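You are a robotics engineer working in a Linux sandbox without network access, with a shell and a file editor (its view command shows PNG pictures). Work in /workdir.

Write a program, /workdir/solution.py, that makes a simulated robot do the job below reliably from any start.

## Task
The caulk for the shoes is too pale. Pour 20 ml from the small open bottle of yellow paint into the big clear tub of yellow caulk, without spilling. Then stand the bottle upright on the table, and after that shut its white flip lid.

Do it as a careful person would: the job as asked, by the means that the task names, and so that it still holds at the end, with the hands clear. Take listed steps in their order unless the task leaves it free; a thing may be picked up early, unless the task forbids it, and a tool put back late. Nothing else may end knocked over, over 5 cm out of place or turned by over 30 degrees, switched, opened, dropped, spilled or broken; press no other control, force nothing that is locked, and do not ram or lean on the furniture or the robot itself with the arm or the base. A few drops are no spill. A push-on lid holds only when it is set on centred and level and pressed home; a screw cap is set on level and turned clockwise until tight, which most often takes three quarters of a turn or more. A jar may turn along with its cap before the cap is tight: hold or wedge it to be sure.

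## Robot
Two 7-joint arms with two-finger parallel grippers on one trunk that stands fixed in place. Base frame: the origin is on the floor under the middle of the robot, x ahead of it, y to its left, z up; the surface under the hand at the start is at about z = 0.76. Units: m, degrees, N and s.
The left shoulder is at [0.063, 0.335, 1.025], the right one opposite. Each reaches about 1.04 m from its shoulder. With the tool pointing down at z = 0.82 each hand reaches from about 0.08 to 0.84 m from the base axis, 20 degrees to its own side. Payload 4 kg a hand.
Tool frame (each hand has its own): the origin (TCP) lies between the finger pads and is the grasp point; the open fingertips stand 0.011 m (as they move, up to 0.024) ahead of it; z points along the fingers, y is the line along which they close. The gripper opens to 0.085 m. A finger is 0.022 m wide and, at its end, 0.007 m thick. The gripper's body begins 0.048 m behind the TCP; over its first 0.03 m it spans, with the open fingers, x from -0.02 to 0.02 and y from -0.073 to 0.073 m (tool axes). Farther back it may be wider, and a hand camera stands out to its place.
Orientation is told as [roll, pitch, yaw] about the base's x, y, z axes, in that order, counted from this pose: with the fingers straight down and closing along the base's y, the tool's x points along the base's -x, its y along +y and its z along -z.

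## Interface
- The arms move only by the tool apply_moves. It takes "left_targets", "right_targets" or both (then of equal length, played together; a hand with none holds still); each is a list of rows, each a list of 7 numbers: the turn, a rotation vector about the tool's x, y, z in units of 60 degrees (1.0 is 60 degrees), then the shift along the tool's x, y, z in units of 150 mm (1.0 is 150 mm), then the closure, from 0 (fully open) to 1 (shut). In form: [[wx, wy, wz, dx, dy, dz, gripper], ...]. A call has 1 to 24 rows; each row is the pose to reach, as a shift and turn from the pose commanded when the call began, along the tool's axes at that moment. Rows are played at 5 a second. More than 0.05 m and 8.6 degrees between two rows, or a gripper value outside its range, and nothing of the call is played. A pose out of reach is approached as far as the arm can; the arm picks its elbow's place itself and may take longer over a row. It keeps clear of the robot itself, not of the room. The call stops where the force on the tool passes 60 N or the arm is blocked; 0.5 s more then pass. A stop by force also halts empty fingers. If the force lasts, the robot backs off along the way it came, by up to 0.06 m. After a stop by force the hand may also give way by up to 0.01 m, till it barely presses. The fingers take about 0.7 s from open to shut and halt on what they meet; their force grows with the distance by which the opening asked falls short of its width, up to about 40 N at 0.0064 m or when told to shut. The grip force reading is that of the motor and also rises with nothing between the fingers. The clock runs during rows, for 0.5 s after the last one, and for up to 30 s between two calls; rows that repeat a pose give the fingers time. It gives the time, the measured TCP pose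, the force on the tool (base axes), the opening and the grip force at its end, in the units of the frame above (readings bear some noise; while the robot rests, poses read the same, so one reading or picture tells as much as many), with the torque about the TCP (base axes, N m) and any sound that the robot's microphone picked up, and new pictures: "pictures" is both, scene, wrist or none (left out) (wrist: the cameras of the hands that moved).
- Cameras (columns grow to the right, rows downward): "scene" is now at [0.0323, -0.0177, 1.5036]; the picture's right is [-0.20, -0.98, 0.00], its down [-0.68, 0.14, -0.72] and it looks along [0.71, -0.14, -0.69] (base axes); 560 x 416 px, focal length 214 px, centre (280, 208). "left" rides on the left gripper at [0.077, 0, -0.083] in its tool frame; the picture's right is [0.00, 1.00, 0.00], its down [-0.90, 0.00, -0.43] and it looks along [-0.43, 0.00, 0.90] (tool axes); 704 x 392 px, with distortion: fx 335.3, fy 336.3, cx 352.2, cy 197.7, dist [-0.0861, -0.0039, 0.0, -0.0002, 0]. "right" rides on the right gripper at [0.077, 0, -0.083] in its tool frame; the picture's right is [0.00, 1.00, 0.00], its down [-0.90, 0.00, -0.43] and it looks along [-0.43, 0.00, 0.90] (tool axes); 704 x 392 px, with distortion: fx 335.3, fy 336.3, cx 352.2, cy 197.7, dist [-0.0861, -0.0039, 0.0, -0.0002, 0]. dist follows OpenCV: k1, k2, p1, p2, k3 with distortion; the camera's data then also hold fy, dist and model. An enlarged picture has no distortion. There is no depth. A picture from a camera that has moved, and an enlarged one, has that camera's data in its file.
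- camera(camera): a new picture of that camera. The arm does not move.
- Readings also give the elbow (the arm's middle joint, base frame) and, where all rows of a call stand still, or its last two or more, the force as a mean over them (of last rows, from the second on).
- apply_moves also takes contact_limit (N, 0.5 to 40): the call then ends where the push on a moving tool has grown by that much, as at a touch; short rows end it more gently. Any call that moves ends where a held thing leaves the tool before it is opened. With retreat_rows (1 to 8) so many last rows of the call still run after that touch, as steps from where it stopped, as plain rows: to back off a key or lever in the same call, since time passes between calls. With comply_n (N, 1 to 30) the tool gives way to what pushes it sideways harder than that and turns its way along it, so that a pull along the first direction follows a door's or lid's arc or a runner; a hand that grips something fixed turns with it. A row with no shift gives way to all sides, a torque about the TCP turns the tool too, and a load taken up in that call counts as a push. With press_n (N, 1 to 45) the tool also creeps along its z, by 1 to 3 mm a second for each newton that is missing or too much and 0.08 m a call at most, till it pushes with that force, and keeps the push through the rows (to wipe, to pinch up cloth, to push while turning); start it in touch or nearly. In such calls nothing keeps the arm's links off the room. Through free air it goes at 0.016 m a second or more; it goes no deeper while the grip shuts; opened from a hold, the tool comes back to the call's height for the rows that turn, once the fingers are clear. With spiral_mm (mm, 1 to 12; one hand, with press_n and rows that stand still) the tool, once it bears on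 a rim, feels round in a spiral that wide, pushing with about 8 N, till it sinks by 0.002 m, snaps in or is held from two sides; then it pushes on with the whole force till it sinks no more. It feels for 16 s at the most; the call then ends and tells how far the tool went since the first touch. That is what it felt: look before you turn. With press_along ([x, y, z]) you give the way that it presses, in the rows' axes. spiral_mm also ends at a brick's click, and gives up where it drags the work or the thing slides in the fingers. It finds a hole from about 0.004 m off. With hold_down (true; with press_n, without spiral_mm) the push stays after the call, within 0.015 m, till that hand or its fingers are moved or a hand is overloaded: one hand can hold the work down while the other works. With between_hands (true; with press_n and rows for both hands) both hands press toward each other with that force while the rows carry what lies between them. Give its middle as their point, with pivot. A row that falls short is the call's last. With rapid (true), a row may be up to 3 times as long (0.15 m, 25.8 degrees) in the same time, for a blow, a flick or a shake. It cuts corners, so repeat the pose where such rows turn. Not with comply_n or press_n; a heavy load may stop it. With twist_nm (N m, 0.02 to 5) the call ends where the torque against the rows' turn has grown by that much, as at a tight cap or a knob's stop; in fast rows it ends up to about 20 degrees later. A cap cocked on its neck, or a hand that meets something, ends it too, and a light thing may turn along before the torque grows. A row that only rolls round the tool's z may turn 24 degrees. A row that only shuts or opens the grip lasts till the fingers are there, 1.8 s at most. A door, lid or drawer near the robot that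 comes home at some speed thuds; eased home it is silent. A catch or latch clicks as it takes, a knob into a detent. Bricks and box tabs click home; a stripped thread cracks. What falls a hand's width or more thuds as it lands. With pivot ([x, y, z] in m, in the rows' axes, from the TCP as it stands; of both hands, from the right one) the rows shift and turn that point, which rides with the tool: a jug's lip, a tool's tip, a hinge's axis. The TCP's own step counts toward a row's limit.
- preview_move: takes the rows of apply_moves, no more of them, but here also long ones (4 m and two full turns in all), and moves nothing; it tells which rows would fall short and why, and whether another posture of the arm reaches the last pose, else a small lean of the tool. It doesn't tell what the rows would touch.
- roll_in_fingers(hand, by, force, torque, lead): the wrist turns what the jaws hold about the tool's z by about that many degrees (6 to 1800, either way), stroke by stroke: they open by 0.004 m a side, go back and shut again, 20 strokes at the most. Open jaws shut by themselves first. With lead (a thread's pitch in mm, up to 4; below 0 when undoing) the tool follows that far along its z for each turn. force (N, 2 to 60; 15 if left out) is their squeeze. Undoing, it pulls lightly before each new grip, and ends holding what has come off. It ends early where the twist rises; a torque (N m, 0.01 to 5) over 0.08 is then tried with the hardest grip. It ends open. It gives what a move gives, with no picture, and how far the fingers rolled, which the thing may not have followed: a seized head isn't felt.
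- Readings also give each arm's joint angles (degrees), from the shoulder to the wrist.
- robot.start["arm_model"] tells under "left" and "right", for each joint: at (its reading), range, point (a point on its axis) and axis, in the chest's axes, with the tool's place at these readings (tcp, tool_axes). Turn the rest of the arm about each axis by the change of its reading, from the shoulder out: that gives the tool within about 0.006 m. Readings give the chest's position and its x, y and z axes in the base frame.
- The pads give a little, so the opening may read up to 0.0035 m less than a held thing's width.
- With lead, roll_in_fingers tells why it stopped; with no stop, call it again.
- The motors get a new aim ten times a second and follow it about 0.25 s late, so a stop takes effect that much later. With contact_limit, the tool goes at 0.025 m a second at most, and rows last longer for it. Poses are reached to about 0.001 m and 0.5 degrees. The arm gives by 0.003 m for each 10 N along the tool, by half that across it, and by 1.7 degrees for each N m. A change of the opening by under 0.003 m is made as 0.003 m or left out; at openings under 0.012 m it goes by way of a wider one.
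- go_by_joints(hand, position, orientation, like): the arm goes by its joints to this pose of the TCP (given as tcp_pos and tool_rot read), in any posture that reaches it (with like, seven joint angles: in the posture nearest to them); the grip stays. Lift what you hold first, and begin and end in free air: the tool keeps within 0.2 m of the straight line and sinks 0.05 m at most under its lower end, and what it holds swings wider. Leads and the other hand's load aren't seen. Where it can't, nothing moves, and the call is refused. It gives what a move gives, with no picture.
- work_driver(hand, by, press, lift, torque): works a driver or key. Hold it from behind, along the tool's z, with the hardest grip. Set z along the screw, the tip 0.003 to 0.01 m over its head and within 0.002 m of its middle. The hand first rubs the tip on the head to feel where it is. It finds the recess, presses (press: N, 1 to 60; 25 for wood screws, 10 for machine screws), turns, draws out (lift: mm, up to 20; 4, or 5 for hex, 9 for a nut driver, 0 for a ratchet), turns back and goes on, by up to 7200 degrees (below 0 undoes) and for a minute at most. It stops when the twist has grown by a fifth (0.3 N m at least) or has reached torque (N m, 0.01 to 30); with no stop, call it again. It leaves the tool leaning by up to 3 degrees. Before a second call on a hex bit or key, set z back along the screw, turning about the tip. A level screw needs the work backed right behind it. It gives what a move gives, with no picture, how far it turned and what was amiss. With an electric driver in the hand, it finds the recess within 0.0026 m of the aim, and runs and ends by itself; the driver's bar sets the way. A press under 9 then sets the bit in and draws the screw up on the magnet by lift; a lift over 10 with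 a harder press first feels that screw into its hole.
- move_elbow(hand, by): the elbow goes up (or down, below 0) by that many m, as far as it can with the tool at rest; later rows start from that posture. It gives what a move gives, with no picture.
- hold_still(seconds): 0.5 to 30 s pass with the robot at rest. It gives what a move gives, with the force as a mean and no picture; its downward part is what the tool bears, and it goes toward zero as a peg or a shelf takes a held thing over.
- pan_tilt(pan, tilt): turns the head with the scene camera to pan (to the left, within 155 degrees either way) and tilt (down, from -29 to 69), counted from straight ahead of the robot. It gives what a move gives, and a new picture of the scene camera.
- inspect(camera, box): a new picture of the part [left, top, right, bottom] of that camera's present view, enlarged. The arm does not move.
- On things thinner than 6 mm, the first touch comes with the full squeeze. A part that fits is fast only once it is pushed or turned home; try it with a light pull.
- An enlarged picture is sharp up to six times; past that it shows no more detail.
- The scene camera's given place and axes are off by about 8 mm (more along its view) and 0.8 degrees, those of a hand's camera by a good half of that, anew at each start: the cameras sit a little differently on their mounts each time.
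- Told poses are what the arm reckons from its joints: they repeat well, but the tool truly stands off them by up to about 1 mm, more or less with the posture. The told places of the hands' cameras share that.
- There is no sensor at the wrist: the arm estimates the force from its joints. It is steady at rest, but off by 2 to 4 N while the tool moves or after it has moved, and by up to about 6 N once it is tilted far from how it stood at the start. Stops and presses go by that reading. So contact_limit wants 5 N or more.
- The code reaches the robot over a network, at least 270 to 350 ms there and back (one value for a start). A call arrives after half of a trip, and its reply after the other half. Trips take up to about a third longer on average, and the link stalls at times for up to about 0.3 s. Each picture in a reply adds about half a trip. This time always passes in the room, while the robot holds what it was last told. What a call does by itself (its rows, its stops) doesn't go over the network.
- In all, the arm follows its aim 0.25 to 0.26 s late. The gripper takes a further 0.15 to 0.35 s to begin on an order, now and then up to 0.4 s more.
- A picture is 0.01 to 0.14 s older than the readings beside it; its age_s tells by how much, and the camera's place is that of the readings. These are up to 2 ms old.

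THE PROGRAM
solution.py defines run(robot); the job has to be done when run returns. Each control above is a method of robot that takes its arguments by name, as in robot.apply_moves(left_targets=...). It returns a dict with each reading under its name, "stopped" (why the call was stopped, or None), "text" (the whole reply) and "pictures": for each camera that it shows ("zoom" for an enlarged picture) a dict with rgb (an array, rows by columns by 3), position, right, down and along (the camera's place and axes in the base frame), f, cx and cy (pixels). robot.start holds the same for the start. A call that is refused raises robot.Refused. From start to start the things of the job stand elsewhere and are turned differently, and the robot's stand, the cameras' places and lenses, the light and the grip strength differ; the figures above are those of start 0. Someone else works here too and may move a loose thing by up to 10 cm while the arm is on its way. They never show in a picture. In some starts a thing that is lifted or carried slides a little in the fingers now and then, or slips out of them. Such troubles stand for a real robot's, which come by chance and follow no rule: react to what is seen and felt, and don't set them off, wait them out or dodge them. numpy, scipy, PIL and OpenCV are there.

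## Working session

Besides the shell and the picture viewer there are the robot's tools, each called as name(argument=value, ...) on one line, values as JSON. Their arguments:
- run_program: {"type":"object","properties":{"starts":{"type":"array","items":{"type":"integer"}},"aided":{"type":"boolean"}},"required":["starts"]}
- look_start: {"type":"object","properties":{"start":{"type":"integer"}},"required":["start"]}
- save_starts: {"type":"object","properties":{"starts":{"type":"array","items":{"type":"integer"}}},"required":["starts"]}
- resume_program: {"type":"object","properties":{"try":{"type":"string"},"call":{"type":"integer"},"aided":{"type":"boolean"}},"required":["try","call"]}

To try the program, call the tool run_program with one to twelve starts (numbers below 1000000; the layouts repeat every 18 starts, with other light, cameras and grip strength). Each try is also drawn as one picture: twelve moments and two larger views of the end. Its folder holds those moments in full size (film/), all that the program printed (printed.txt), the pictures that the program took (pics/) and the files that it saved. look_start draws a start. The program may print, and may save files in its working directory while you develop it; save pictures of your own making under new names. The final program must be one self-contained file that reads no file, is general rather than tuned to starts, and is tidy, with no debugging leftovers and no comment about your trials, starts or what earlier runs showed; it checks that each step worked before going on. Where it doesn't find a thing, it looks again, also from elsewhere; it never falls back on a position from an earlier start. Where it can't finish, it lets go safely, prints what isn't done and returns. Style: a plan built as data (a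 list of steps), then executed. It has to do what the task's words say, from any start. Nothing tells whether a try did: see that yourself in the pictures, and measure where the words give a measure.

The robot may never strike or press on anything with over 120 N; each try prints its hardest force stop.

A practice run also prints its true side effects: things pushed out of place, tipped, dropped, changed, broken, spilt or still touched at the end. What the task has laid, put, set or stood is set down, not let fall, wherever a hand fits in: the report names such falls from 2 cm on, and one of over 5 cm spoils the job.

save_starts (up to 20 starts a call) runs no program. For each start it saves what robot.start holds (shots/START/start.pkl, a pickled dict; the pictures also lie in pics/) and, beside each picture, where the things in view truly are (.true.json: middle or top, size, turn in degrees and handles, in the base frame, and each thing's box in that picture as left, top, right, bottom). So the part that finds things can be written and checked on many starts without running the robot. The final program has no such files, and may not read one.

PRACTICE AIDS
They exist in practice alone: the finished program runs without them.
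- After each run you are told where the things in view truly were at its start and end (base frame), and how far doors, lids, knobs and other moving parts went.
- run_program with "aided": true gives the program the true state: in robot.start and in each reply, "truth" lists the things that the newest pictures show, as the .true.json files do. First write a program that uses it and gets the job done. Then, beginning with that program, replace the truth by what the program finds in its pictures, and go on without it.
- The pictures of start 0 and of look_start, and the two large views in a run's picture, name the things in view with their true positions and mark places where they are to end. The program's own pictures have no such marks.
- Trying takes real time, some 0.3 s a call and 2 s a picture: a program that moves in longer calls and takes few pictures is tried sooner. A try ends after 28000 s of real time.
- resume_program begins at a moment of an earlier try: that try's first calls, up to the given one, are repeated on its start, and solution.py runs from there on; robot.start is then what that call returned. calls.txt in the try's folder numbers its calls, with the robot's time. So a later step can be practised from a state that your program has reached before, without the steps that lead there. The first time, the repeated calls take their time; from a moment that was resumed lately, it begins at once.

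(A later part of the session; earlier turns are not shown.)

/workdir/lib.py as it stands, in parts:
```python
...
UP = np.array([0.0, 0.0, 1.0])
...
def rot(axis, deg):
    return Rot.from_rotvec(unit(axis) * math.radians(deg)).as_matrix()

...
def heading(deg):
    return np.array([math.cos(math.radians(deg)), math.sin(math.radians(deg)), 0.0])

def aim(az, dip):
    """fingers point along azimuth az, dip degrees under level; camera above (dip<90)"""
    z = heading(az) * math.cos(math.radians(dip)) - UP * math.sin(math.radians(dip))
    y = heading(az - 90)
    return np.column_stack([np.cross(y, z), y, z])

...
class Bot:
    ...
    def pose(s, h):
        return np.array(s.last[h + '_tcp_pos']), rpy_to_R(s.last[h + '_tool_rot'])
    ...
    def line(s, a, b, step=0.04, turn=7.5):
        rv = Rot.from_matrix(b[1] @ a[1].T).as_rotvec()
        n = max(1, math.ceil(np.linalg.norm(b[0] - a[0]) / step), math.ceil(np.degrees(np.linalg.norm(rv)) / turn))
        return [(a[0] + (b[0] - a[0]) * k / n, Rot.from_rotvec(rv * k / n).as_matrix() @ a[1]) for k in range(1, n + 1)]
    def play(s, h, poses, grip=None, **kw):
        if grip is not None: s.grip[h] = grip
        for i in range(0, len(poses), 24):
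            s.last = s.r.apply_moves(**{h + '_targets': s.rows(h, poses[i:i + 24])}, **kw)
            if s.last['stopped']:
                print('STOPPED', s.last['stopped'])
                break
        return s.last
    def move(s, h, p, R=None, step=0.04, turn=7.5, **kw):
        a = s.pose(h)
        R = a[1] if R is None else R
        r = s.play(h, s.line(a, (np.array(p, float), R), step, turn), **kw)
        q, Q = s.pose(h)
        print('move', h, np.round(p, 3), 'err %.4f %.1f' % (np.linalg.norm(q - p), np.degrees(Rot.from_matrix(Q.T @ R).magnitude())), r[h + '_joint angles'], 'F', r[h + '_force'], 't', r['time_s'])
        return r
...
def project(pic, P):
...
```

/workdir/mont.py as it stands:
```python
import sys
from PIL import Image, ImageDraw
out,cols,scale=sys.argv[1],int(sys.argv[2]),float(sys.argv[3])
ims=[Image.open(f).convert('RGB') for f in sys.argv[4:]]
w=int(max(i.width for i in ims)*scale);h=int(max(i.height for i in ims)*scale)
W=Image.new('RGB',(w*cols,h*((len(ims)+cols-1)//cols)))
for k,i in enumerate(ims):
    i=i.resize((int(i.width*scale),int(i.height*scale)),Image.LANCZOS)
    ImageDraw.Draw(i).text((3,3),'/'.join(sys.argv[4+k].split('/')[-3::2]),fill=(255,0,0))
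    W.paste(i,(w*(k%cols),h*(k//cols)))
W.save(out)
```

View /workdir/pics/a.png

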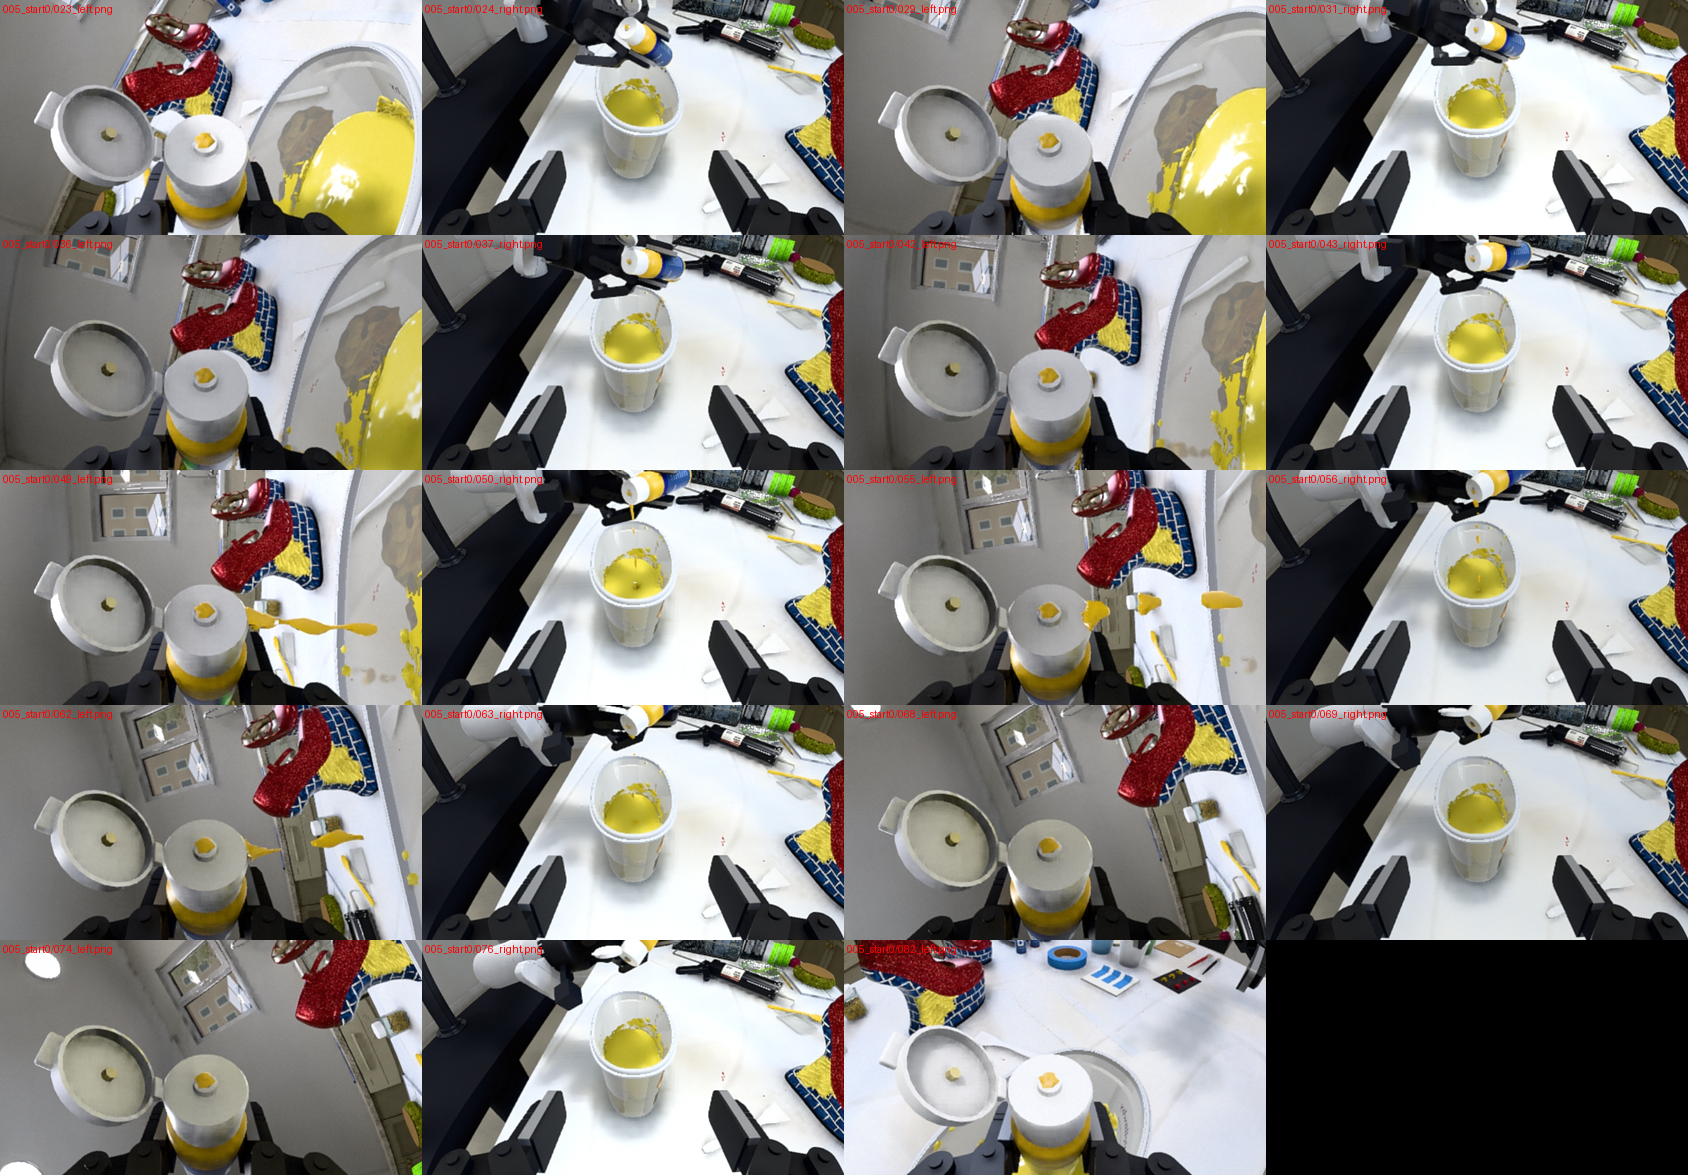

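```bash
cd /workdir; P=runs/005_start0/pics; python3 mont.py pics/a.png 2 1.1 $P/049_left.png $P/050_right.png $P/055_left.png $P/056_right.png $P/024_right.png $P/076_right.png
```

```text
(no output)
```

View /workdir/pics/a.png

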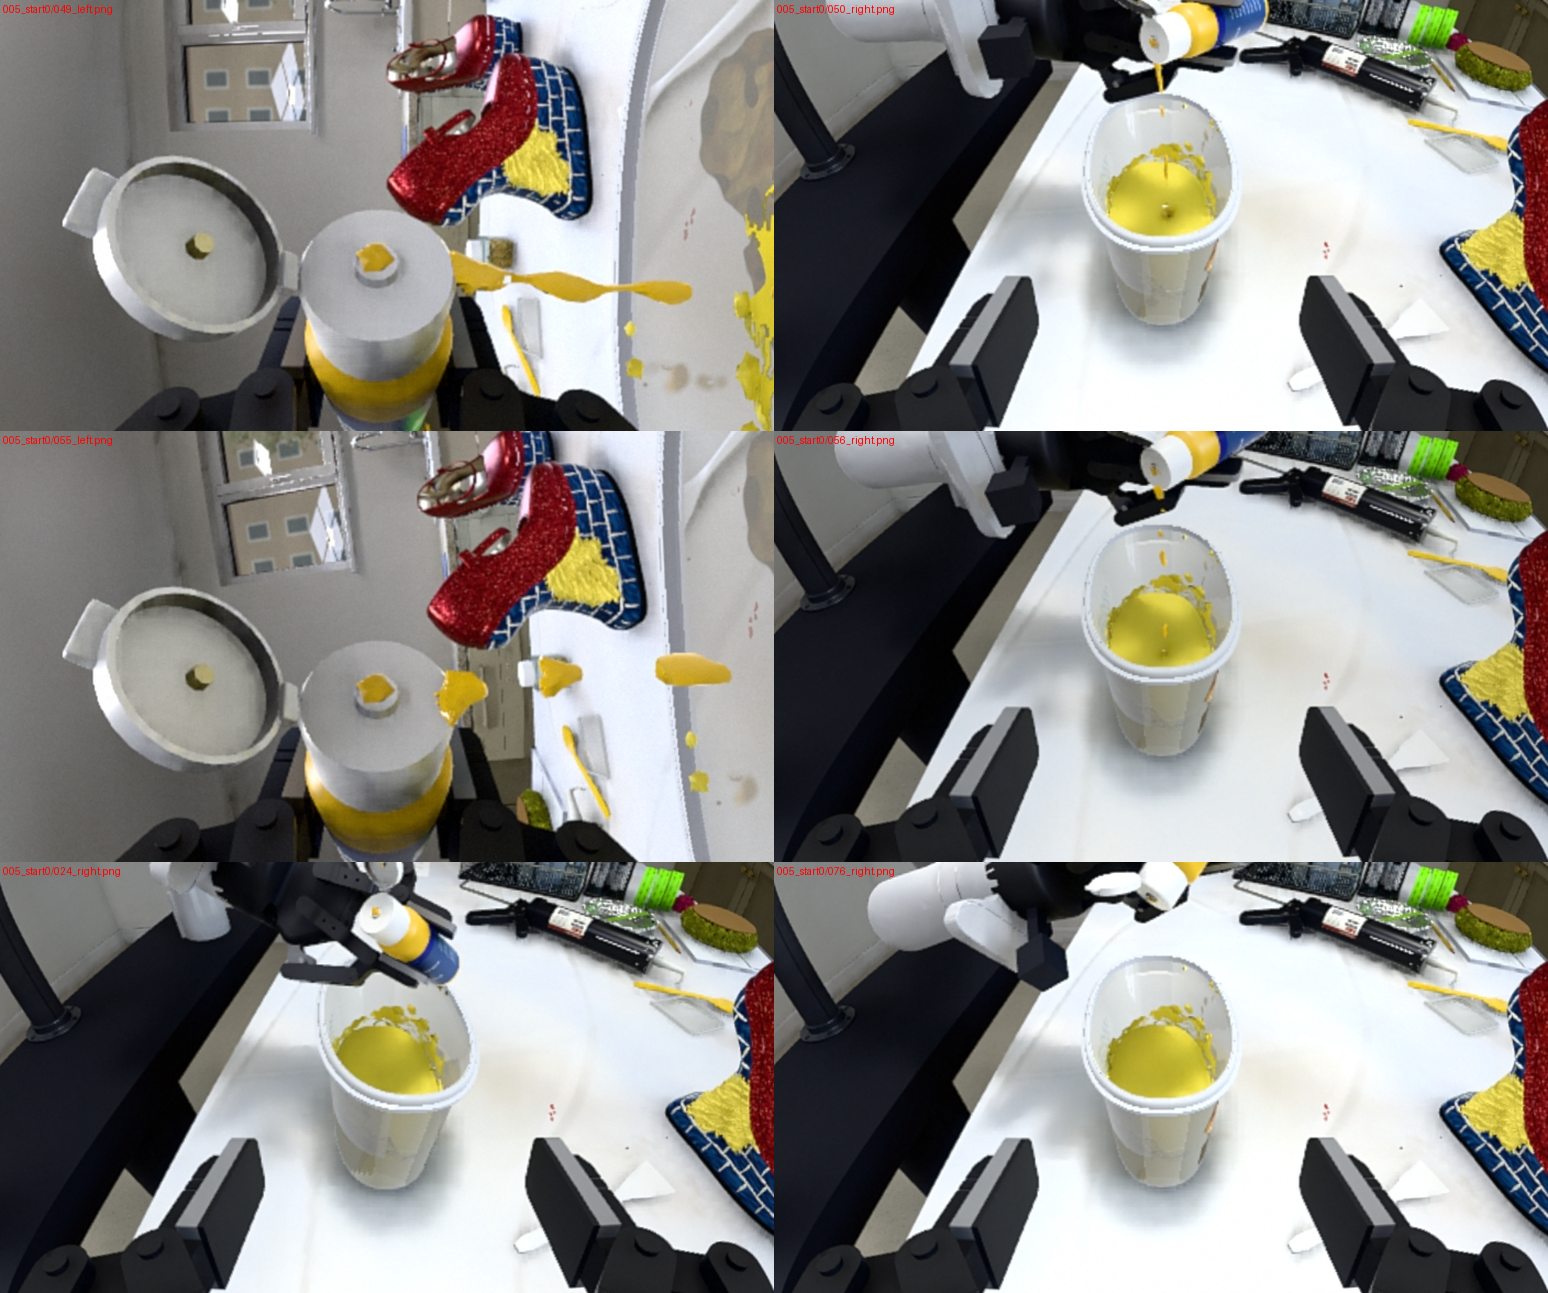

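```bash
cd /workdir; cat > e3.py <<'E'
def run(robot):
    b = Bot(robot)
    T = np.array([0.50, 0.05, 0.93])
    p, R = b.pose('left')
    lip = R.T @ np.array([0, 0, 0.047])
    R = aim(-40, 25)
    def at(t):
        Q = rot(heading(-40), t) @ R
        return T - Q @ lip, Q
    b.move('left', [0.53, 0.08, 0.97])
    b.move('left', *at(60))
    for t in list(range(62, 100, 2))+[100,104,108,112,116,120]:
        b.move('left', *at(t), turn=2.5, pictures='wrist')
        r = robot.hold_still(seconds=2)
    b.move('left', *at(60))
    b.move('left', *at(0), pictures='both')
E
cat lib.py e3.py > solution.py
```

```text
(no output)
```

resume_program(try="runs/004_start0", call=14)

```text
start 0: the program ran to its end; ended at 164 s after 54 calls; force stops 0; side effects: spilled 37 ml or g; paint yellow is still touched; something was spilt; picture: runs/006_start0/film.png
truly, at the start (base frame, m): paint bottle middle [0.724, 0.074, 0.811], turned 16.0 degrees; ice cream tub middle [0.473, -0.16, 0.828], turned 104.0 degrees; craft table top [0.76, -0.025, 0.76], turned -90.0 degrees; flip lid middle [0.717, 0.099, 0.872], turned to 128.0 degrees (shut 0.0, open 150.0); plastic spatula middle [0.67, -0.233, 0.764], turned 27.0 degrees
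truly, at the end (base frame, m): paint bottle middle [0.5, 0.051, 0.879], turned -33.0 degrees; ice cream tub middle [0.473, -0.16, 0.828], turned 104.0 degrees; craft table top [0.76, -0.025, 0.76], turned -90.0 degrees; flip lid middle [0.514, 0.073, 0.941], turned to 127.9 degrees (shut 0.0, open 150.0); plastic spatula middle [0.67, -0.233, 0.764], turned 27.0 degrees; gun trigger middle [0.693, 0.315, 0.779], turned to -0.0 degrees (shut 0.0, open 42.0); painter's tape strip middle [0.686, -0.552, 0.772], turned -86.0 degrees; caulking gun middle [0.751, 0.285, 0.782], turned -43.0 degrees; painter's tape strip middle [0.72, -0.55, 0.772], turned -86.0 degrees; glazed tile middle [0.72, -0.55, 0.763], turned -86.0 degrees; shoe strap middle [0.845, -0.196, 0.892], turned to -58.0 degrees (shut -58.0, open 70.0); painter's tape strip middle [0.754, -0.547, 0.772], turned -86.0 degrees; plunger rod middle [0.712, 0.373, 0.789], slid to 0.1072 (shut 0.0, open 0.2); caulked platform shoe middle [0.841, -0.187, 0.866], turned -66.0 degrees; half-used caulk cartridge middle [0.834, 0.255, 0.788], turned -44.0 degrees; stick-on rhinestone middle [0.633, -0.664, 0.765], turned -90.0 degrees
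truly, parts that move: flip lid turns from 0 (shut) to 150 (open) degrees: 128 at the start, 127.9 to 128.1 on the way, 127.9 at the end; shoe strap turns from -58 (shut) to 70 (open) degrees: -58 at the start, -58 to -58 on the way, -58 at the end; gun trigger turns from 0 (shut) to 42 (open) degrees: -0 at the start, -0 to -0 on the way, -0 at the end; plunger rod slides from 0 (shut) to 200 (open) mm: 107.2 at the start, 107.2 to 107.2 on the way, 107.2 at the end; release tab turns from 0 (shut) to 10 (open) degrees: -0 at the start, -0 to -0 on the way, -0 at the end
9 0.085 0.917] err 0.0004 0.2 [26.5, 62.2, -20.6, 143.7, -23.3, -112.5, 82.9] F [-1.2, -0.9, -0.6] t 78.5
move left [0.529 0.085 0.919] err 0.0008 0.3 [27.6, 62.9, -19.8, 143.4, -24.3, -113.9, 83.8] F [0.1, -1.8, -0.4] t 83.0
move left [0.53  0.085 0.92 ] err 0.0007 0.3 [29.0, 62.4, -18.1, 143.5, -25.1, -113.5, 84.0] F [-1.0, -0.4, 0.4] t 87.2
move left [0.53  0.085 0.922] err 0.0009 0.3 [31.0, 62.7, -15.3, 143.1, -25.4, -114.1, 82.8] F [0.9, -0.7, -1.7] t 91.5
move left [0.53  0.086 0.923] err 0.0004 0.1 [33.1, 62.8, -12.8, 143.2, -26.5, -114.5, 82.0] F [-0.2, -1.7, -0.3] t 95.6
move left [0.53  0.086 0.925] err 0.0006 0.3 [34.8, 62.6, -10.8, 143.2, -27.4, -114.2, 81.8] F [0.6, -1.0, -0.4] t 99.8
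move left [0.53  0.086 0.927] err 0.0011 0.1 [37.1, 63.2, -8.1, 142.8, -28.5, -114.5, 80.9] F [-0.5, -0.8, -1.2] t 103.9
move left [0.53  0.086 0.928] err 0.0009 0.0 [39.0, 63.4, -5.5, 143.0, -29.3, -114.7, 80.1] F [-0.4, -0.5, -0.7] t 108.1
move left [0.53  0.086 0.93 ] err 0.0010 0.2 [40.9, 63.8, -3.2, 142.5, -30.4, -114.5, 79.7] F [-0.8, -1.6, -0.2] t 112.2
move left [0.53  0.086 0.932] err 0.0010 0.1 [42.8, 64.2, -1.0, 142.7, -31.4, -114.6, 78.9] F [-1.1, -3.3, 0.5] t 116.3
move left [0.53  0.086 0.933] err 0.0005 0.3 [44.7, 64.9, 1.7, 142.4, -32.1, -114.7, 78.3] F [0.1, 0.0, 0.5] t 120.5
move left [0.53  0.086 0.935] err 0.0004 0.4 [46.4, 65.2, 4.0, 142.4, -32.8, -114.1, 77.6] F [-0.4, -1.1, -0.5] t 124.7
move left [0.53  0.086 0.937] err 0.0010 0.1 [48.3, 66.1, 6.3, 142.3, -34.1, -114.5, 76.8] F [0.8, -1.8, -0.6] t 128.8
move left [0.53  0.085 0.938] err 0.0010 0.5 [50.3, 66.6, 8.8, 142.0, -34.9, -113.7, 76.9] F [-1.1, -1.3, 1.1] t 133.0
move left [0.529 0.085 0.941] err 0.0007 0.4 [53.7, 68.2, 12.8, 141.6, -37.6, -113.2, 75.3] F [0.4, -1.5, 0.4] t 137.3
move left [0.529 0.084 0.945] err 0.0006 0.4 [57.1, 70.4, 18.1, 141.4, -38.4, -112.7, 73.7] F [-1.4, -1.9, 1.1] t 141.7
move left [0.528 0.083 0.948] err 0.0008 0.4 [60.7, 72.7, 22.0, 140.9, -41.7, -111.5, 72.7] F [-0.3, -2.5, -0.9] t 145.9
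move left [0.527 0.082 0.951] err 0.0003 0.0 [63.9, 74.8, 26.6, 140.7, -42.8, -109.8, 71.8] F [0.0, -1.7, 1.4] t 150.3
move left [0.526 0.081 0.954] err 0.0005 0.3 [66.8, 77.9, 30.9, 140.2, -44.7, -108.5, 70.8] F [0.4, 0.0, 0.7] t 154.6
move left [0.526 0.081 0.907] err 0.0013 0.2 [34.4, 55.1, -8.8, 144.9, -22.9, -98.6, 61.6] F [-0.3, -0.7, -0.1] t 160.6
move left [0.5   0.05  0.883] err 0.0011 0.4 [-12.7, 61.0, -51.9, 143.0, -3.1, -68.8, 48.3] F [0.6, 1.1, 1.5] t 163.3
```

```bash
cd /workdir; P=runs/006_start0/pics; python3 mont.py pics/a.png 5 0.45 $(ls $P/*_left.png | sort | tail -26|head -25)
```

```text
(no output)
```

View /workdir/pics/a.png

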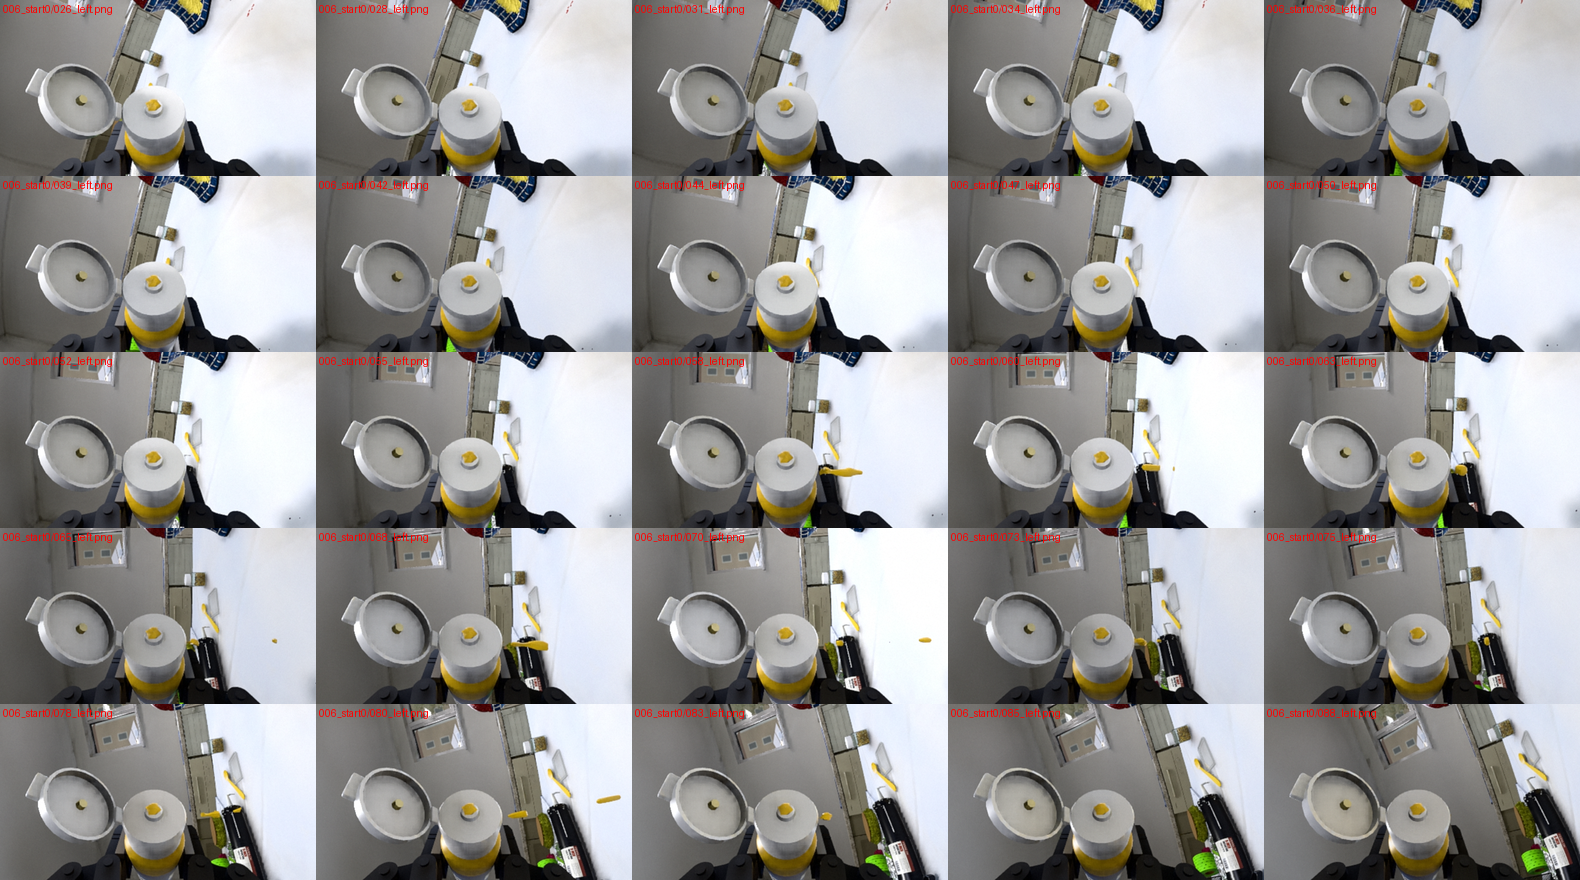

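```bash
cd /workdir; cat > e3.py <<'E'
def run(robot):
    b = Bot(robot)
    T = np.array([0.473, -0.16, 0.99])
    p, R = b.pose('left')
    lip = R.T @ np.array([0, 0, 0.047])
    R = aim(-40, 25)
    def at(t):
        Q = rot(heading(-40), t) @ R
        return T - Q @ lip + [0, 0, max(0, 90 - t) * 0.0006], Q
    b.move('left', p + [0, 0, 0.04])
    b.move('left', *at(75))
    pic = robot.camera(camera='right')['pictures']['right']
    c = project(pic, [0.473, -0.16, 0.83])[0]
    box = [int(c[0] - 70), int(c[1] - 45), int(c[0] + 70), int(c[1] + 33)]
    robot.inspect(camera='right', box=box)
    for t in [84, 88, 92, 96, 100, 110, 130]:
        b.move('left', *at(t), turn=2.5)
        r = robot.hold_still(seconds=10)
        robot.inspect(camera='right', box=box)
E
cat lib.py e3.py > solution.py
```

```text
(no output)
```

resume_program(try="runs/004_start0", call=14)

```text
start 0: the program crashed; ended at 64 s after 6 calls; force stops 0; side effects: paint yellow tipped; paint yellow is still touched; picture: runs/007_start0/film.png
truly, at the start (base frame, m): paint bottle middle [0.724, 0.074, 0.811], turned 16.0 degrees; ice cream tub middle [0.473, -0.16, 0.828], turned 104.0 degrees; craft table top [0.76, -0.025, 0.76], turned -90.0 degrees; flip lid middle [0.717, 0.099, 0.872], turned to 128.0 degrees (shut 0.0, open 150.0); plastic spatula middle [0.67, -0.233, 0.764], turned 27.0 degrees
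truly, at the end (base frame, m): paint bottle middle [0.506, -0.12, 0.988], turned -39.0 degrees; ice cream tub middle [0.473, -0.16, 0.828], turned 104.0 degrees; craft table top [0.76, -0.025, 0.76], turned -90.0 degrees; flip lid middle [0.466, -0.163, 1.021], turned to 128.0 degrees (shut 0.0, open 150.0); plastic spatula middle [0.67, -0.233, 0.764], turned 27.0 degrees; painter's tape strip middle [0.686, -0.552, 0.772], turned -86.0 degrees; shoe strap middle [0.845, -0.196, 0.892], turned to -58.0 degrees (shut -58.0, open 70.0); painter's tape strip middle [0.72, -0.55, 0.772], turned -86.0 degrees; glazed tile middle [0.72, -0.55, 0.763], turned -86.0 degrees; caulked platform shoe middle [0.841, -0.187, 0.866], turned -66.0 degrees; painter's tape strip middle [0.754, -0.547, 0.772], turned -86.0 degrees; stick-on rhinestone middle [0.593, -0.661, 0.765], turned -90.0 degrees; stick-on rhinestone middle [0.633, -0.664, 0.765], turned -90.0 degrees; stick-on rhinestone middle [0.59, -0.698, 0.765], turned -90.0 degrees; rhinestone backing card middle [0.61, -0.7, 0.761], turned -95.0 degrees; stick-on rhinestone middle [0.63, -0.702, 0.765], turned -90.0 degrees
truly, parts that move: flip lid turns from 0 (shut) to 150 (open) degrees: 128 at the start, 128 to 128.1 on the way, 128 at the end; shoe strap turns from -58 (shut) to 70 (open) degrees: -58 at the start, -58 to -58 on the way, -58 at the end
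move left [ 0.503 -0.12   0.999] err 0.0006 0.1 [13.1, 38.9, -52.5, 120.6, -37.7, -48.8, 49.1] F [-0.1, 0.1, -0.5] t 49.1
move left [ 0.502 -0.125  0.987] err 0.0012 0.3 [52.7, 48.8, -22.8, 115.5, -51.9, -86.1, 101.2] F [-0.2, 0.5, 1.1] t 52.2
move left [ 0.503 -0.124  0.989] err 0.0007 0.3 [55.1, 50.6, -19.2, 115.3, -50.9, -89.2, 105.6] F [-1.1, 0.0, -0.4] t 55.0
Traceback (most recent call last):
  File "solution.py", line 144, in run
    r = robot.hold_still(seconds=10)
Refused: the controller broke the call off; the robot may have moved
```

```bash
cd /workdir; P=$(ls -d runs/* | tail -1)/pics; python3 mont.py pics/a.png 2 0.9 $(ls $P/*_zoom.png | sort)
```

```text
(no output)
```

View /workdir/pics/a.png

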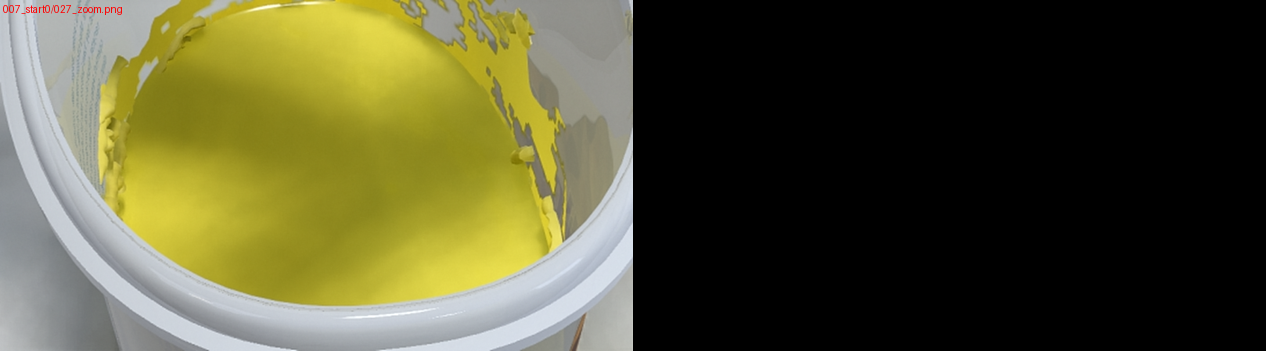

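```bash
cd /workdir; cat runs/007_start0/calls.txt | tail -8; sed -i 's/        r = robot.hold_still(seconds=10)/        try: r = robot.hold_still(seconds=10)\n        except robot.Refused as e: print("REF", e)/; s/int(c\[1\] - 45), int(c\[0\] + 70), int(c\[1\] + 33)/int(c[1] - 60), int(c[0] + 70), int(c[1] + 18)/' e3.py; cat lib.py e3.py > solution.py
```

```text
12 42.9 s hold_still
13 44.6 s apply_moves
14 47.3 s apply_moves
15 49.1 s apply_moves
16 52.2 s apply_moves
17 52.6 s camera
18 53.1 s inspect
19 55.0 s apply_moves
```

resume_program(try="runs/004_start0", call=14)

```text
start 0: the program ran to its end; ended at 121 s after 25 calls; force stops 0; side effects: paint yellow tipped; paint yellow is still touched; picture: runs/008_start0/film.png
truly, at the start (base frame, m): paint bottle middle [0.724, 0.074, 0.811], turned 16.0 degrees; ice cream tub middle [0.473, -0.16, 0.828], turned 104.0 degrees; craft table top [0.76, -0.025, 0.76], turned -90.0 degrees; flip lid middle [0.717, 0.099, 0.872], turned to 128.0 degrees (shut 0.0, open 150.0); plastic spatula middle [0.67, -0.233, 0.764], turned 27.0 degrees
truly, at the end (base frame, m): paint bottle middle [0.498, -0.13, 1.022], turned -45.0 degrees; ice cream tub middle [0.473, -0.16, 0.828], turned 104.0 degrees; craft table top [0.76, -0.025, 0.76], turned -90.0 degrees; flip lid middle [0.455, -0.177, 1.002], turned to 127.9 degrees (shut 0.0, open 150.0); plastic spatula middle [0.67, -0.233, 0.764], turned 27.0 degrees; painter's tape strip middle [0.686, -0.552, 0.772], turned -86.0 degrees; painter's tape strip middle [0.72, -0.55, 0.772], turned -86.0 degrees; glazed tile middle [0.72, -0.55, 0.763], turned -86.0 degrees; shoe strap middle [0.845, -0.196, 0.892], turned to -58.0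 degrees (shut -58.0, open 70.0); painter's tape strip middle [0.754, -0.547, 0.772], turned -86.0 degrees; stick-on rhinestone middle [0.593, -0.661, 0.765], turned -90.0 degrees; caulked platform shoe middle [0.841, -0.187, 0.866], turned -66.0 degrees; stick-on rhinestone middle [0.633, -0.664, 0.765], turned -90.0 degrees; stick-on rhinestone middle [0.59, -0.698, 0.765], turned -90.0 degrees; rhinestone backing card middle [0.61, -0.7, 0.761], turned -95.0 degrees; stick-on rhinestone middle [0.63, -0.702, 0.765], turned -90.0 degrees
truly, parts that move: flip lid turns from 0 (shut) to 150 (open) degrees: 128 at the start, 127.9 to 128.1 on the way, 127.9 at the end; shoe strap turns from -58 (shut) to 70 (open) degrees: -58 at the start, -58 to -58 on the way, -58 at the end
move left [ 0.503 -0.12   0.999] err 0.0003 0.1 [13.6, 38.4, -51.5, 120.7, -37.4, -48.2, 48.2] F [0.5, -1.0, 1.3] t 48.9
move left [ 0.502 -0.125  0.987] err 0.0002 0.4 [53.2, 48.7, -21.8, 115.5, -51.9, -85.8, 100.5] F [-0.3, 0.1, -0.4] t 52.0
move left [ 0.503 -0.124  0.989] err 0.0003 0.2 [55.1, 50.6, -19.4, 115.3, -51.1, -89.3, 105.9] F [-0.6, -0.2, -0.8] t 54.7
REF the controller broke the call off; the robot may have moved
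move left [ 0.503 -0.124  0.99 ] err 0.0004 0.1 [56.4, 51.6, -17.6, 115.2, -50.7, -90.9, 108.1] F [0.2, 0.8, -1.4] t 64.9
REF the controller broke the call off; the robot may have moved
move left [ 0.503 -0.124  0.992] err 0.0005 0.2 [57.4, 52.3, -16.1, 115.2, -50.3, -92.2, 110.1] F [-1.1, 0.2, -1.5] t 73.5
REF the controller broke the call off; the robot may have moved
move left [ 0.503 -0.124  0.995] err 0.0004 0.3 [58.4, 52.7, -14.5, 115.1, -50.0, -93.0, 112.7] F [-0.9, -0.3, 0.4] t 81.8
REF the controller broke the call off; the robot may have moved
move left [ 0.503 -0.125  0.998] err 0.0005 0.2 [59.5, 53.5, -12.7, 115.1, -49.4, -94.5, 114.8] F [0.1, 0.2, 0.0] t 89.5
REF the controller broke the call off; the robot may have moved
move left [ 0.502 -0.126  1.006] err 0.0013 0.3 [62.0, 54.9, -8.6, 115.1, -48.3, -97.2, 120.7] F [-1.9, -1.2, -1.1] t 98.7
REF the controller broke the call off; the robot may have moved
move left [ 0.496 -0.133  1.02 ] err 0.0009 0.2 [66.2, 57.9, -0.1, 115.6, -44.8, -101.1, 131.9] F [-0.7, -0.4, -0.4] t 109.4
```

```bash
cd /workdir; P=$(ls -d runs/* | tail -1)/pics; python3 mont.py pics/a.png 2 0.9 $(ls $P/*_zoom.png | sort)
```

```text
(no output)
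```

View /workdir/pics/a.png

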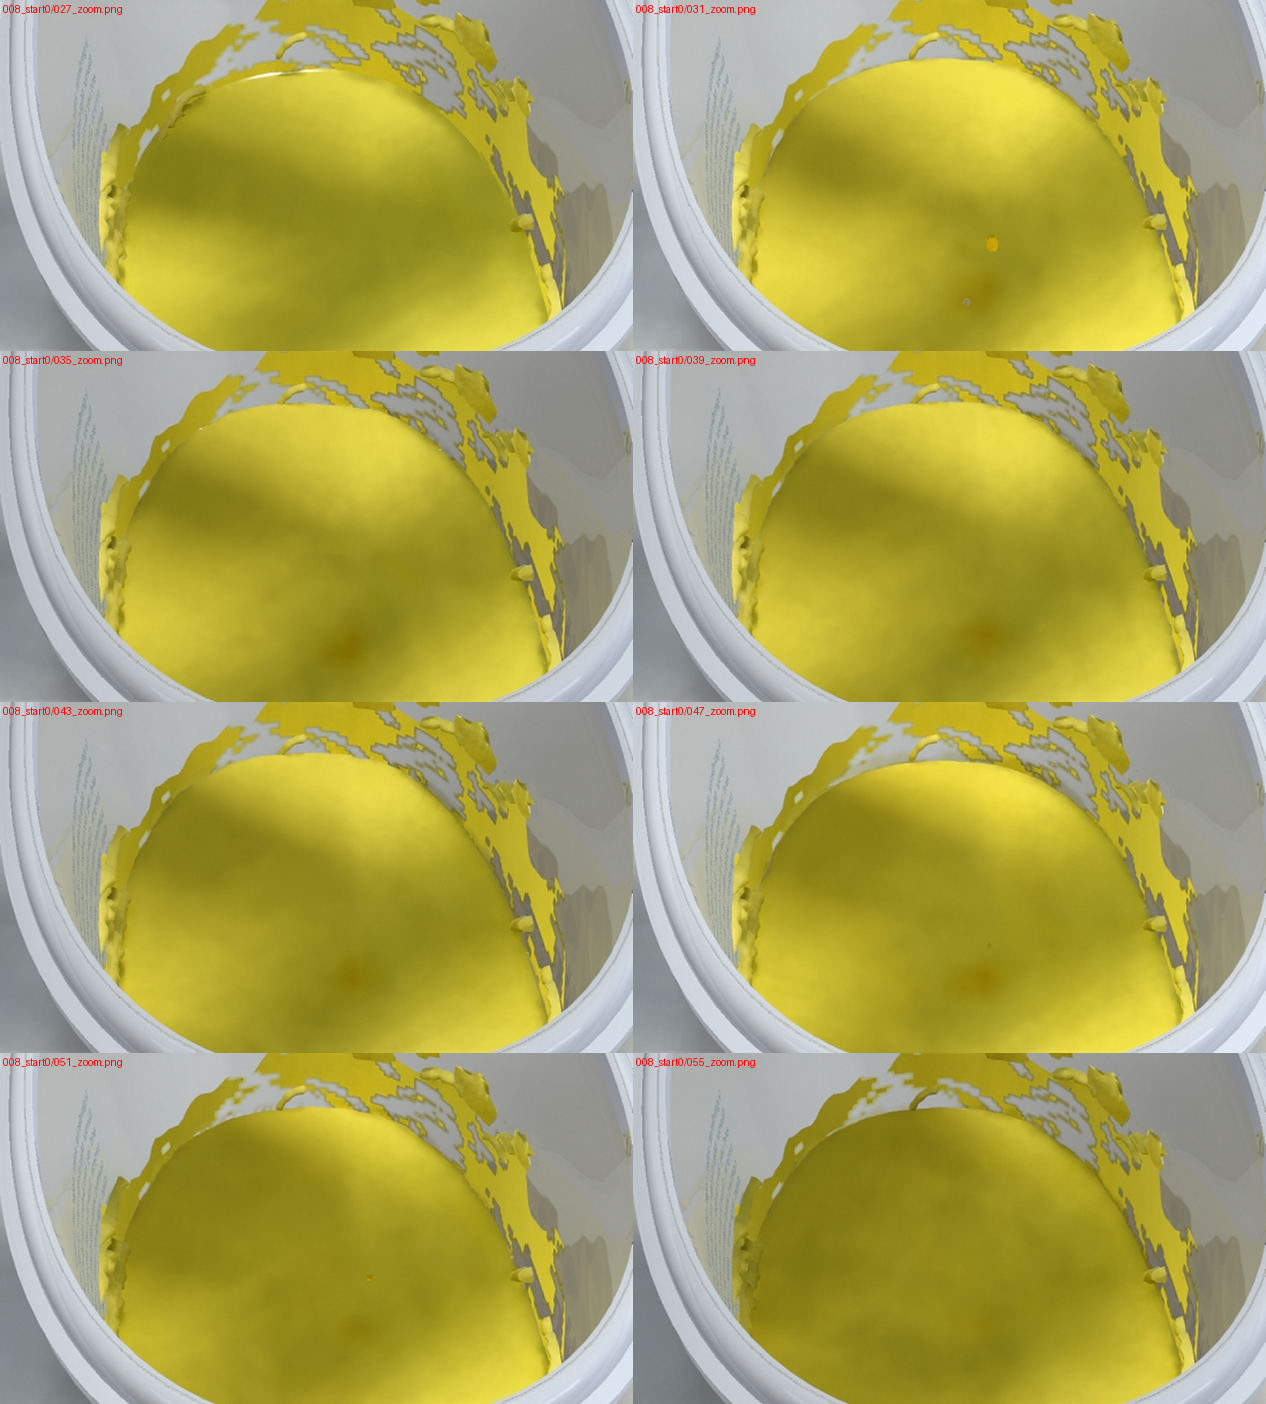

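```bash
cd /workdir; cat > e4.py <<'E'
def run(robot):
    import json, time
    q = json.load(open('/workdir/exp.json')); e = q.pop(0); json.dump(q, open('/workdir/exp.json', 'w'))
    b = Bot(robot)
    T = np.array([0.58, -0.02, 0.90])
    p, R = b.pose('left')
    lip = R.T @ np.array([0, 0, 0.047]); ax = R.T @ UP
    R = aim(-40, 25)
    def at(t):
        Q = rot(heading(-40), t) @ R
        return T - Q @ lip + [0, 0, max(0, 90 - t) * 0.0006], Q
    def go(t, turn, **kw):
        b.play('left', b.line(b.pose('left'), at(t), turn=turn), **kw)
        return math.degrees(math.acos((b.pose('left')[1] @ ax)[2]))
    b.play('left', b.line(b.pose('left'), (np.array([0.6, 0.0, 0.97]), R)))
    go(70, 7); go(78, 2)
    t0 = b.last['time_s']; w = time.time()
    out = [round(go(e[0], 2), 1), round(b.last['time_s'] - t0, 1)]
    for i in range(e[1]):
        r = robot.hold_still(seconds=1.0); out.append(r['left_mean force'][2])
        if e[2]: robot.camera(camera='left')
    t1 = r['time_s'] if e[1] else b.last['time_s']
    go(70, 7)
    print(e, out, 'T', round(t1 - t0, 1), 'wall', round(time.time() - w))
    go(0, 7)
E
cat lib.py e4.py > solution.py; echo '[[92,16,1],[92,0,0],[92,3,0],[86,12,0],[100,12,0],[135,12,0]]' > exp.json
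```

```text
(no output)
```

resume_program(try="runs/004_start0", call=14)

```text
start 0: the program ran to its end; ended at 101 s after 38 calls; force stops 0; side effects: spilled 24 ml or g; paint yellow is still touched; something was spilt; picture: runs/009_start0/film.png
truly, at the start (base frame, m): paint bottle middle [0.724, 0.074, 0.811], turned 16.0 degrees; ice cream tub middle [0.473, -0.16, 0.828], turned 104.0 degrees; craft table top [0.76, -0.025, 0.76], turned -90.0 degrees; flip lid middle [0.717, 0.099, 0.872], turned to 128.0 degrees (shut 0.0, open 150.0); plastic spatula middle [0.67, -0.233, 0.764], turned 27.0 degrees
truly, at the end (base frame, m): paint bottle middle [0.58, -0.019, 0.903], turned -33.0 degrees; ice cream tub middle [0.473, -0.16, 0.828], turned 104.0 degrees; craft table top [0.76, -0.025, 0.76], turned -90.0 degrees; flip lid middle [0.593, 0.003, 0.965], turned to 128.0 degrees (shut 0.0, open 150.0); plastic spatula middle [0.67, -0.233, 0.764], turned 27.0 degrees; caulked platform shoe middle [0.841, -0.187, 0.866], turned -66.0 degrees; shoe strap middle [0.845, -0.196, 0.892], turned to -58.0 degrees (shut -58.0, open 70.0); glazed tile middle [0.72, -0.55, 0.763], turned -86.0 degrees; clear square lid middle [0.91, 0.08, 0.763], turned -68.0 degrees; gun trigger middle [0.693, 0.315, 0.779], turned to -0.0 degrees (shut 0.0, open 42.0); caulking gun middle [0.751, 0.285, 0.782], turned -43.0 degrees; half-used caulk cartridge middle [0.834, 0.255, 0.788], turned -44.0 degrees; plastic spoon middle [0.933, 0.125, 0.766], turned -20.0 degrees; plunger rod middle [0.712, 0.373, 0.789], slid to 0.1072 (shut 0.0, open 0.2); rhinestone backing card middle [0.61, -0.7, 0.761], turned -95.0 degrees; jar cap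 middle [1.017, -0.002, 0.825], turned -88.0 degrees
truly, parts that move: flip lid turns from 0 (shut) to 150 (open) degrees: 128 at the start, 128 to 128.1 on the way, 128 at the end; shoe strap turns from -58 (shut) to 70 (open) degrees: -58 at the start, -58 to -58 on the way, -58 at the end; gun trigger turns from 0 (shut) to 42 (open) degrees: -0 at the start, -0 to -0 on the way, -0 at the end; plunger rod slides from 0 (shut) to 200 (open) mm: 107.2 at the start, 107.2 to 107.2 on the way, 107.2 at the end
[92, 16, 1] [91.8, 2.5, -0.03, 0.04, 0.08, 0.11, 0.16, 0.19, 0.2, 0.2, 0.2, 0.2, 0.2, 0.24, 0.27, 0.26, 0.25, 0.24] T 41.4 wall 576
```

resume_program(try="runs/004_start0", call=14)

```text
start 0: the program ran to its end; ended at 61 s after 6 calls; force stops 0; side effects: spilled 9 ml or g; paint yellow is still touched; something was spilt; picture: runs/010_start0/film.png
truly, at the start (base frame, m): paint bottle middle [0.724, 0.074, 0.811], turned 16.0 degrees; ice cream tub middle [0.473, -0.16, 0.828], turned 104.0 degrees; craft table top [0.76, -0.025, 0.76], turned -90.0 degrees; flip lid middle [0.717, 0.099, 0.872], turned to 128.0 degrees (shut 0.0, open 150.0); plastic spatula middle [0.67, -0.233, 0.764], turned 27.0 degrees
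truly, at the end (base frame, m): paint bottle middle [0.579, -0.019, 0.903], turned -33.0 degrees; ice cream tub middle [0.473, -0.16, 0.828], turned 104.0 degrees; craft table top [0.76, -0.025, 0.76], turned -90.0 degrees; flip lid middle [0.593, 0.002, 0.965], turned to 128.1 degrees (shut 0.0, open 150.0); plastic spatula middle [0.67, -0.233, 0.764], turned 27.0 degrees; caulked platform shoe middle [0.841, -0.187, 0.866], turned -66.0 degrees; shoe strap middle [0.845, -0.196, 0.892], turned to -58.0 degrees (shut -58.0, open 70.0); painter's tape strip middle [0.686, -0.552, 0.772], turned -86.0 degrees; painter's tape strip middle [0.72, -0.55, 0.772], turned -86.0 degrees; glazed tile middle [0.72, -0.55, 0.763], turned -86.0 degrees; clear square lid middle [0.91, 0.08, 0.763], turned -68.0 degrees; gun trigger middle [0.693, 0.315, 0.779], turned to -0.0 degrees (shut 0.0, open 42.0); painter's tape strip middle [0.754, -0.547, 0.772], turned -86.0 degrees; caulking gun middle [0.751, 0.285, 0.782], turned -43.0 degrees; half-used caulk cartridge middle [0.834, 0.255, 0.788], turned -44.0 degrees; stick-on rhinestone middle [0.593, -0.661, 0.765], turned -90.0 degrees
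truly, parts that move: flip lid turns from 0 (shut) to 150 (open) degrees: 128 at the start, 128 to 128.1 on the way, 128.1 at the end; shoe strap turns from -58 (shut) to 70 (open) degrees: -58 at the start, -58 to -58 on the way, -58 at the end; gun trigger turns from 0 (shut) to 42 (open) degrees: -0 at the start, -0 to -0 on the way, -0 at the end
[92, 0, 0] [91.8, 2.5] T 2.5 wall 50
```

resume_program(try="runs/004_start0", call=14)

```text
start 0: the program ran to its end; ended at 67 s after 9 calls; force stops 0; side effects: spilled 17 ml or g; paint yellow is still touched; something was spilt; picture: runs/011_start0/film.png
truly, at the start (base frame, m): paint bottle middle [0.724, 0.074, 0.811], turned 16.0 degrees; ice cream tub middle [0.473, -0.16, 0.828], turned 104.0 degrees; craft table top [0.76, -0.025, 0.76], turned -90.0 degrees; flip lid middle [0.717, 0.099, 0.872], turned to 128.0 degrees (shut 0.0, open 150.0); plastic spatula middle [0.67, -0.233, 0.764], turned 27.0 degrees
truly, at the end (base frame, m): paint bottle middle [0.58, -0.019, 0.903], turned -33.0 degrees; ice cream tub middle [0.473, -0.16, 0.828], turned 104.0 degrees; craft table top [0.76, -0.025, 0.76], turned -90.0 degrees; flip lid middle [0.594, 0.002, 0.965], turned to 128.0 degrees (shut 0.0, open 150.0); plastic spatula middle [0.67, -0.233, 0.764], turned 27.0 degrees; caulked platform shoe middle [0.841, -0.187, 0.866], turned -66.0 degrees; shoe strap middle [0.845, -0.196, 0.892], turned to -58.0 degrees (shut -58.0, open 70.0); painter's tape strip middle [0.686, -0.552, 0.772], turned -86.0 degrees; painter's tape strip middle [0.72, -0.55, 0.772], turned -86.0 degrees; glazed tile middle [0.72, -0.55, 0.763], turned -86.0 degrees; clear square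 lid middle [0.91, 0.08, 0.763], turned -68.0 degrees; gun trigger middle [0.693, 0.315, 0.779], turned to -0.0 degrees (shut 0.0, open 42.0); painter's tape strip middle [0.754, -0.547, 0.772], turned -86.0 degrees; caulking gun middle [0.751, 0.285, 0.782], turned -43.0 degrees; half-used caulk cartridge middle [0.834, 0.255, 0.788], turned -44.0 degrees; stick-on rhinestone middle [0.593, -0.661, 0.765], turned -90.0 degrees
truly, parts that move: flip lid turns from 0 (shut) to 150 (open) degrees: 128 at the start, 128 to 128.1 on the way, 128 at the end; shoe strap turns from -58 (shut) to 70 (open) degrees: -58 at the start, -58 to -58 on the way, -58 at the end; gun trigger turns from 0 (shut) to 42 (open) degrees: -0 at the start, -0 to -0 on the way, -0 at the end
[92, 3, 0] [91.8, 2.5, -0.03, 0.04, 0.07] T 8.4 wall 117
```

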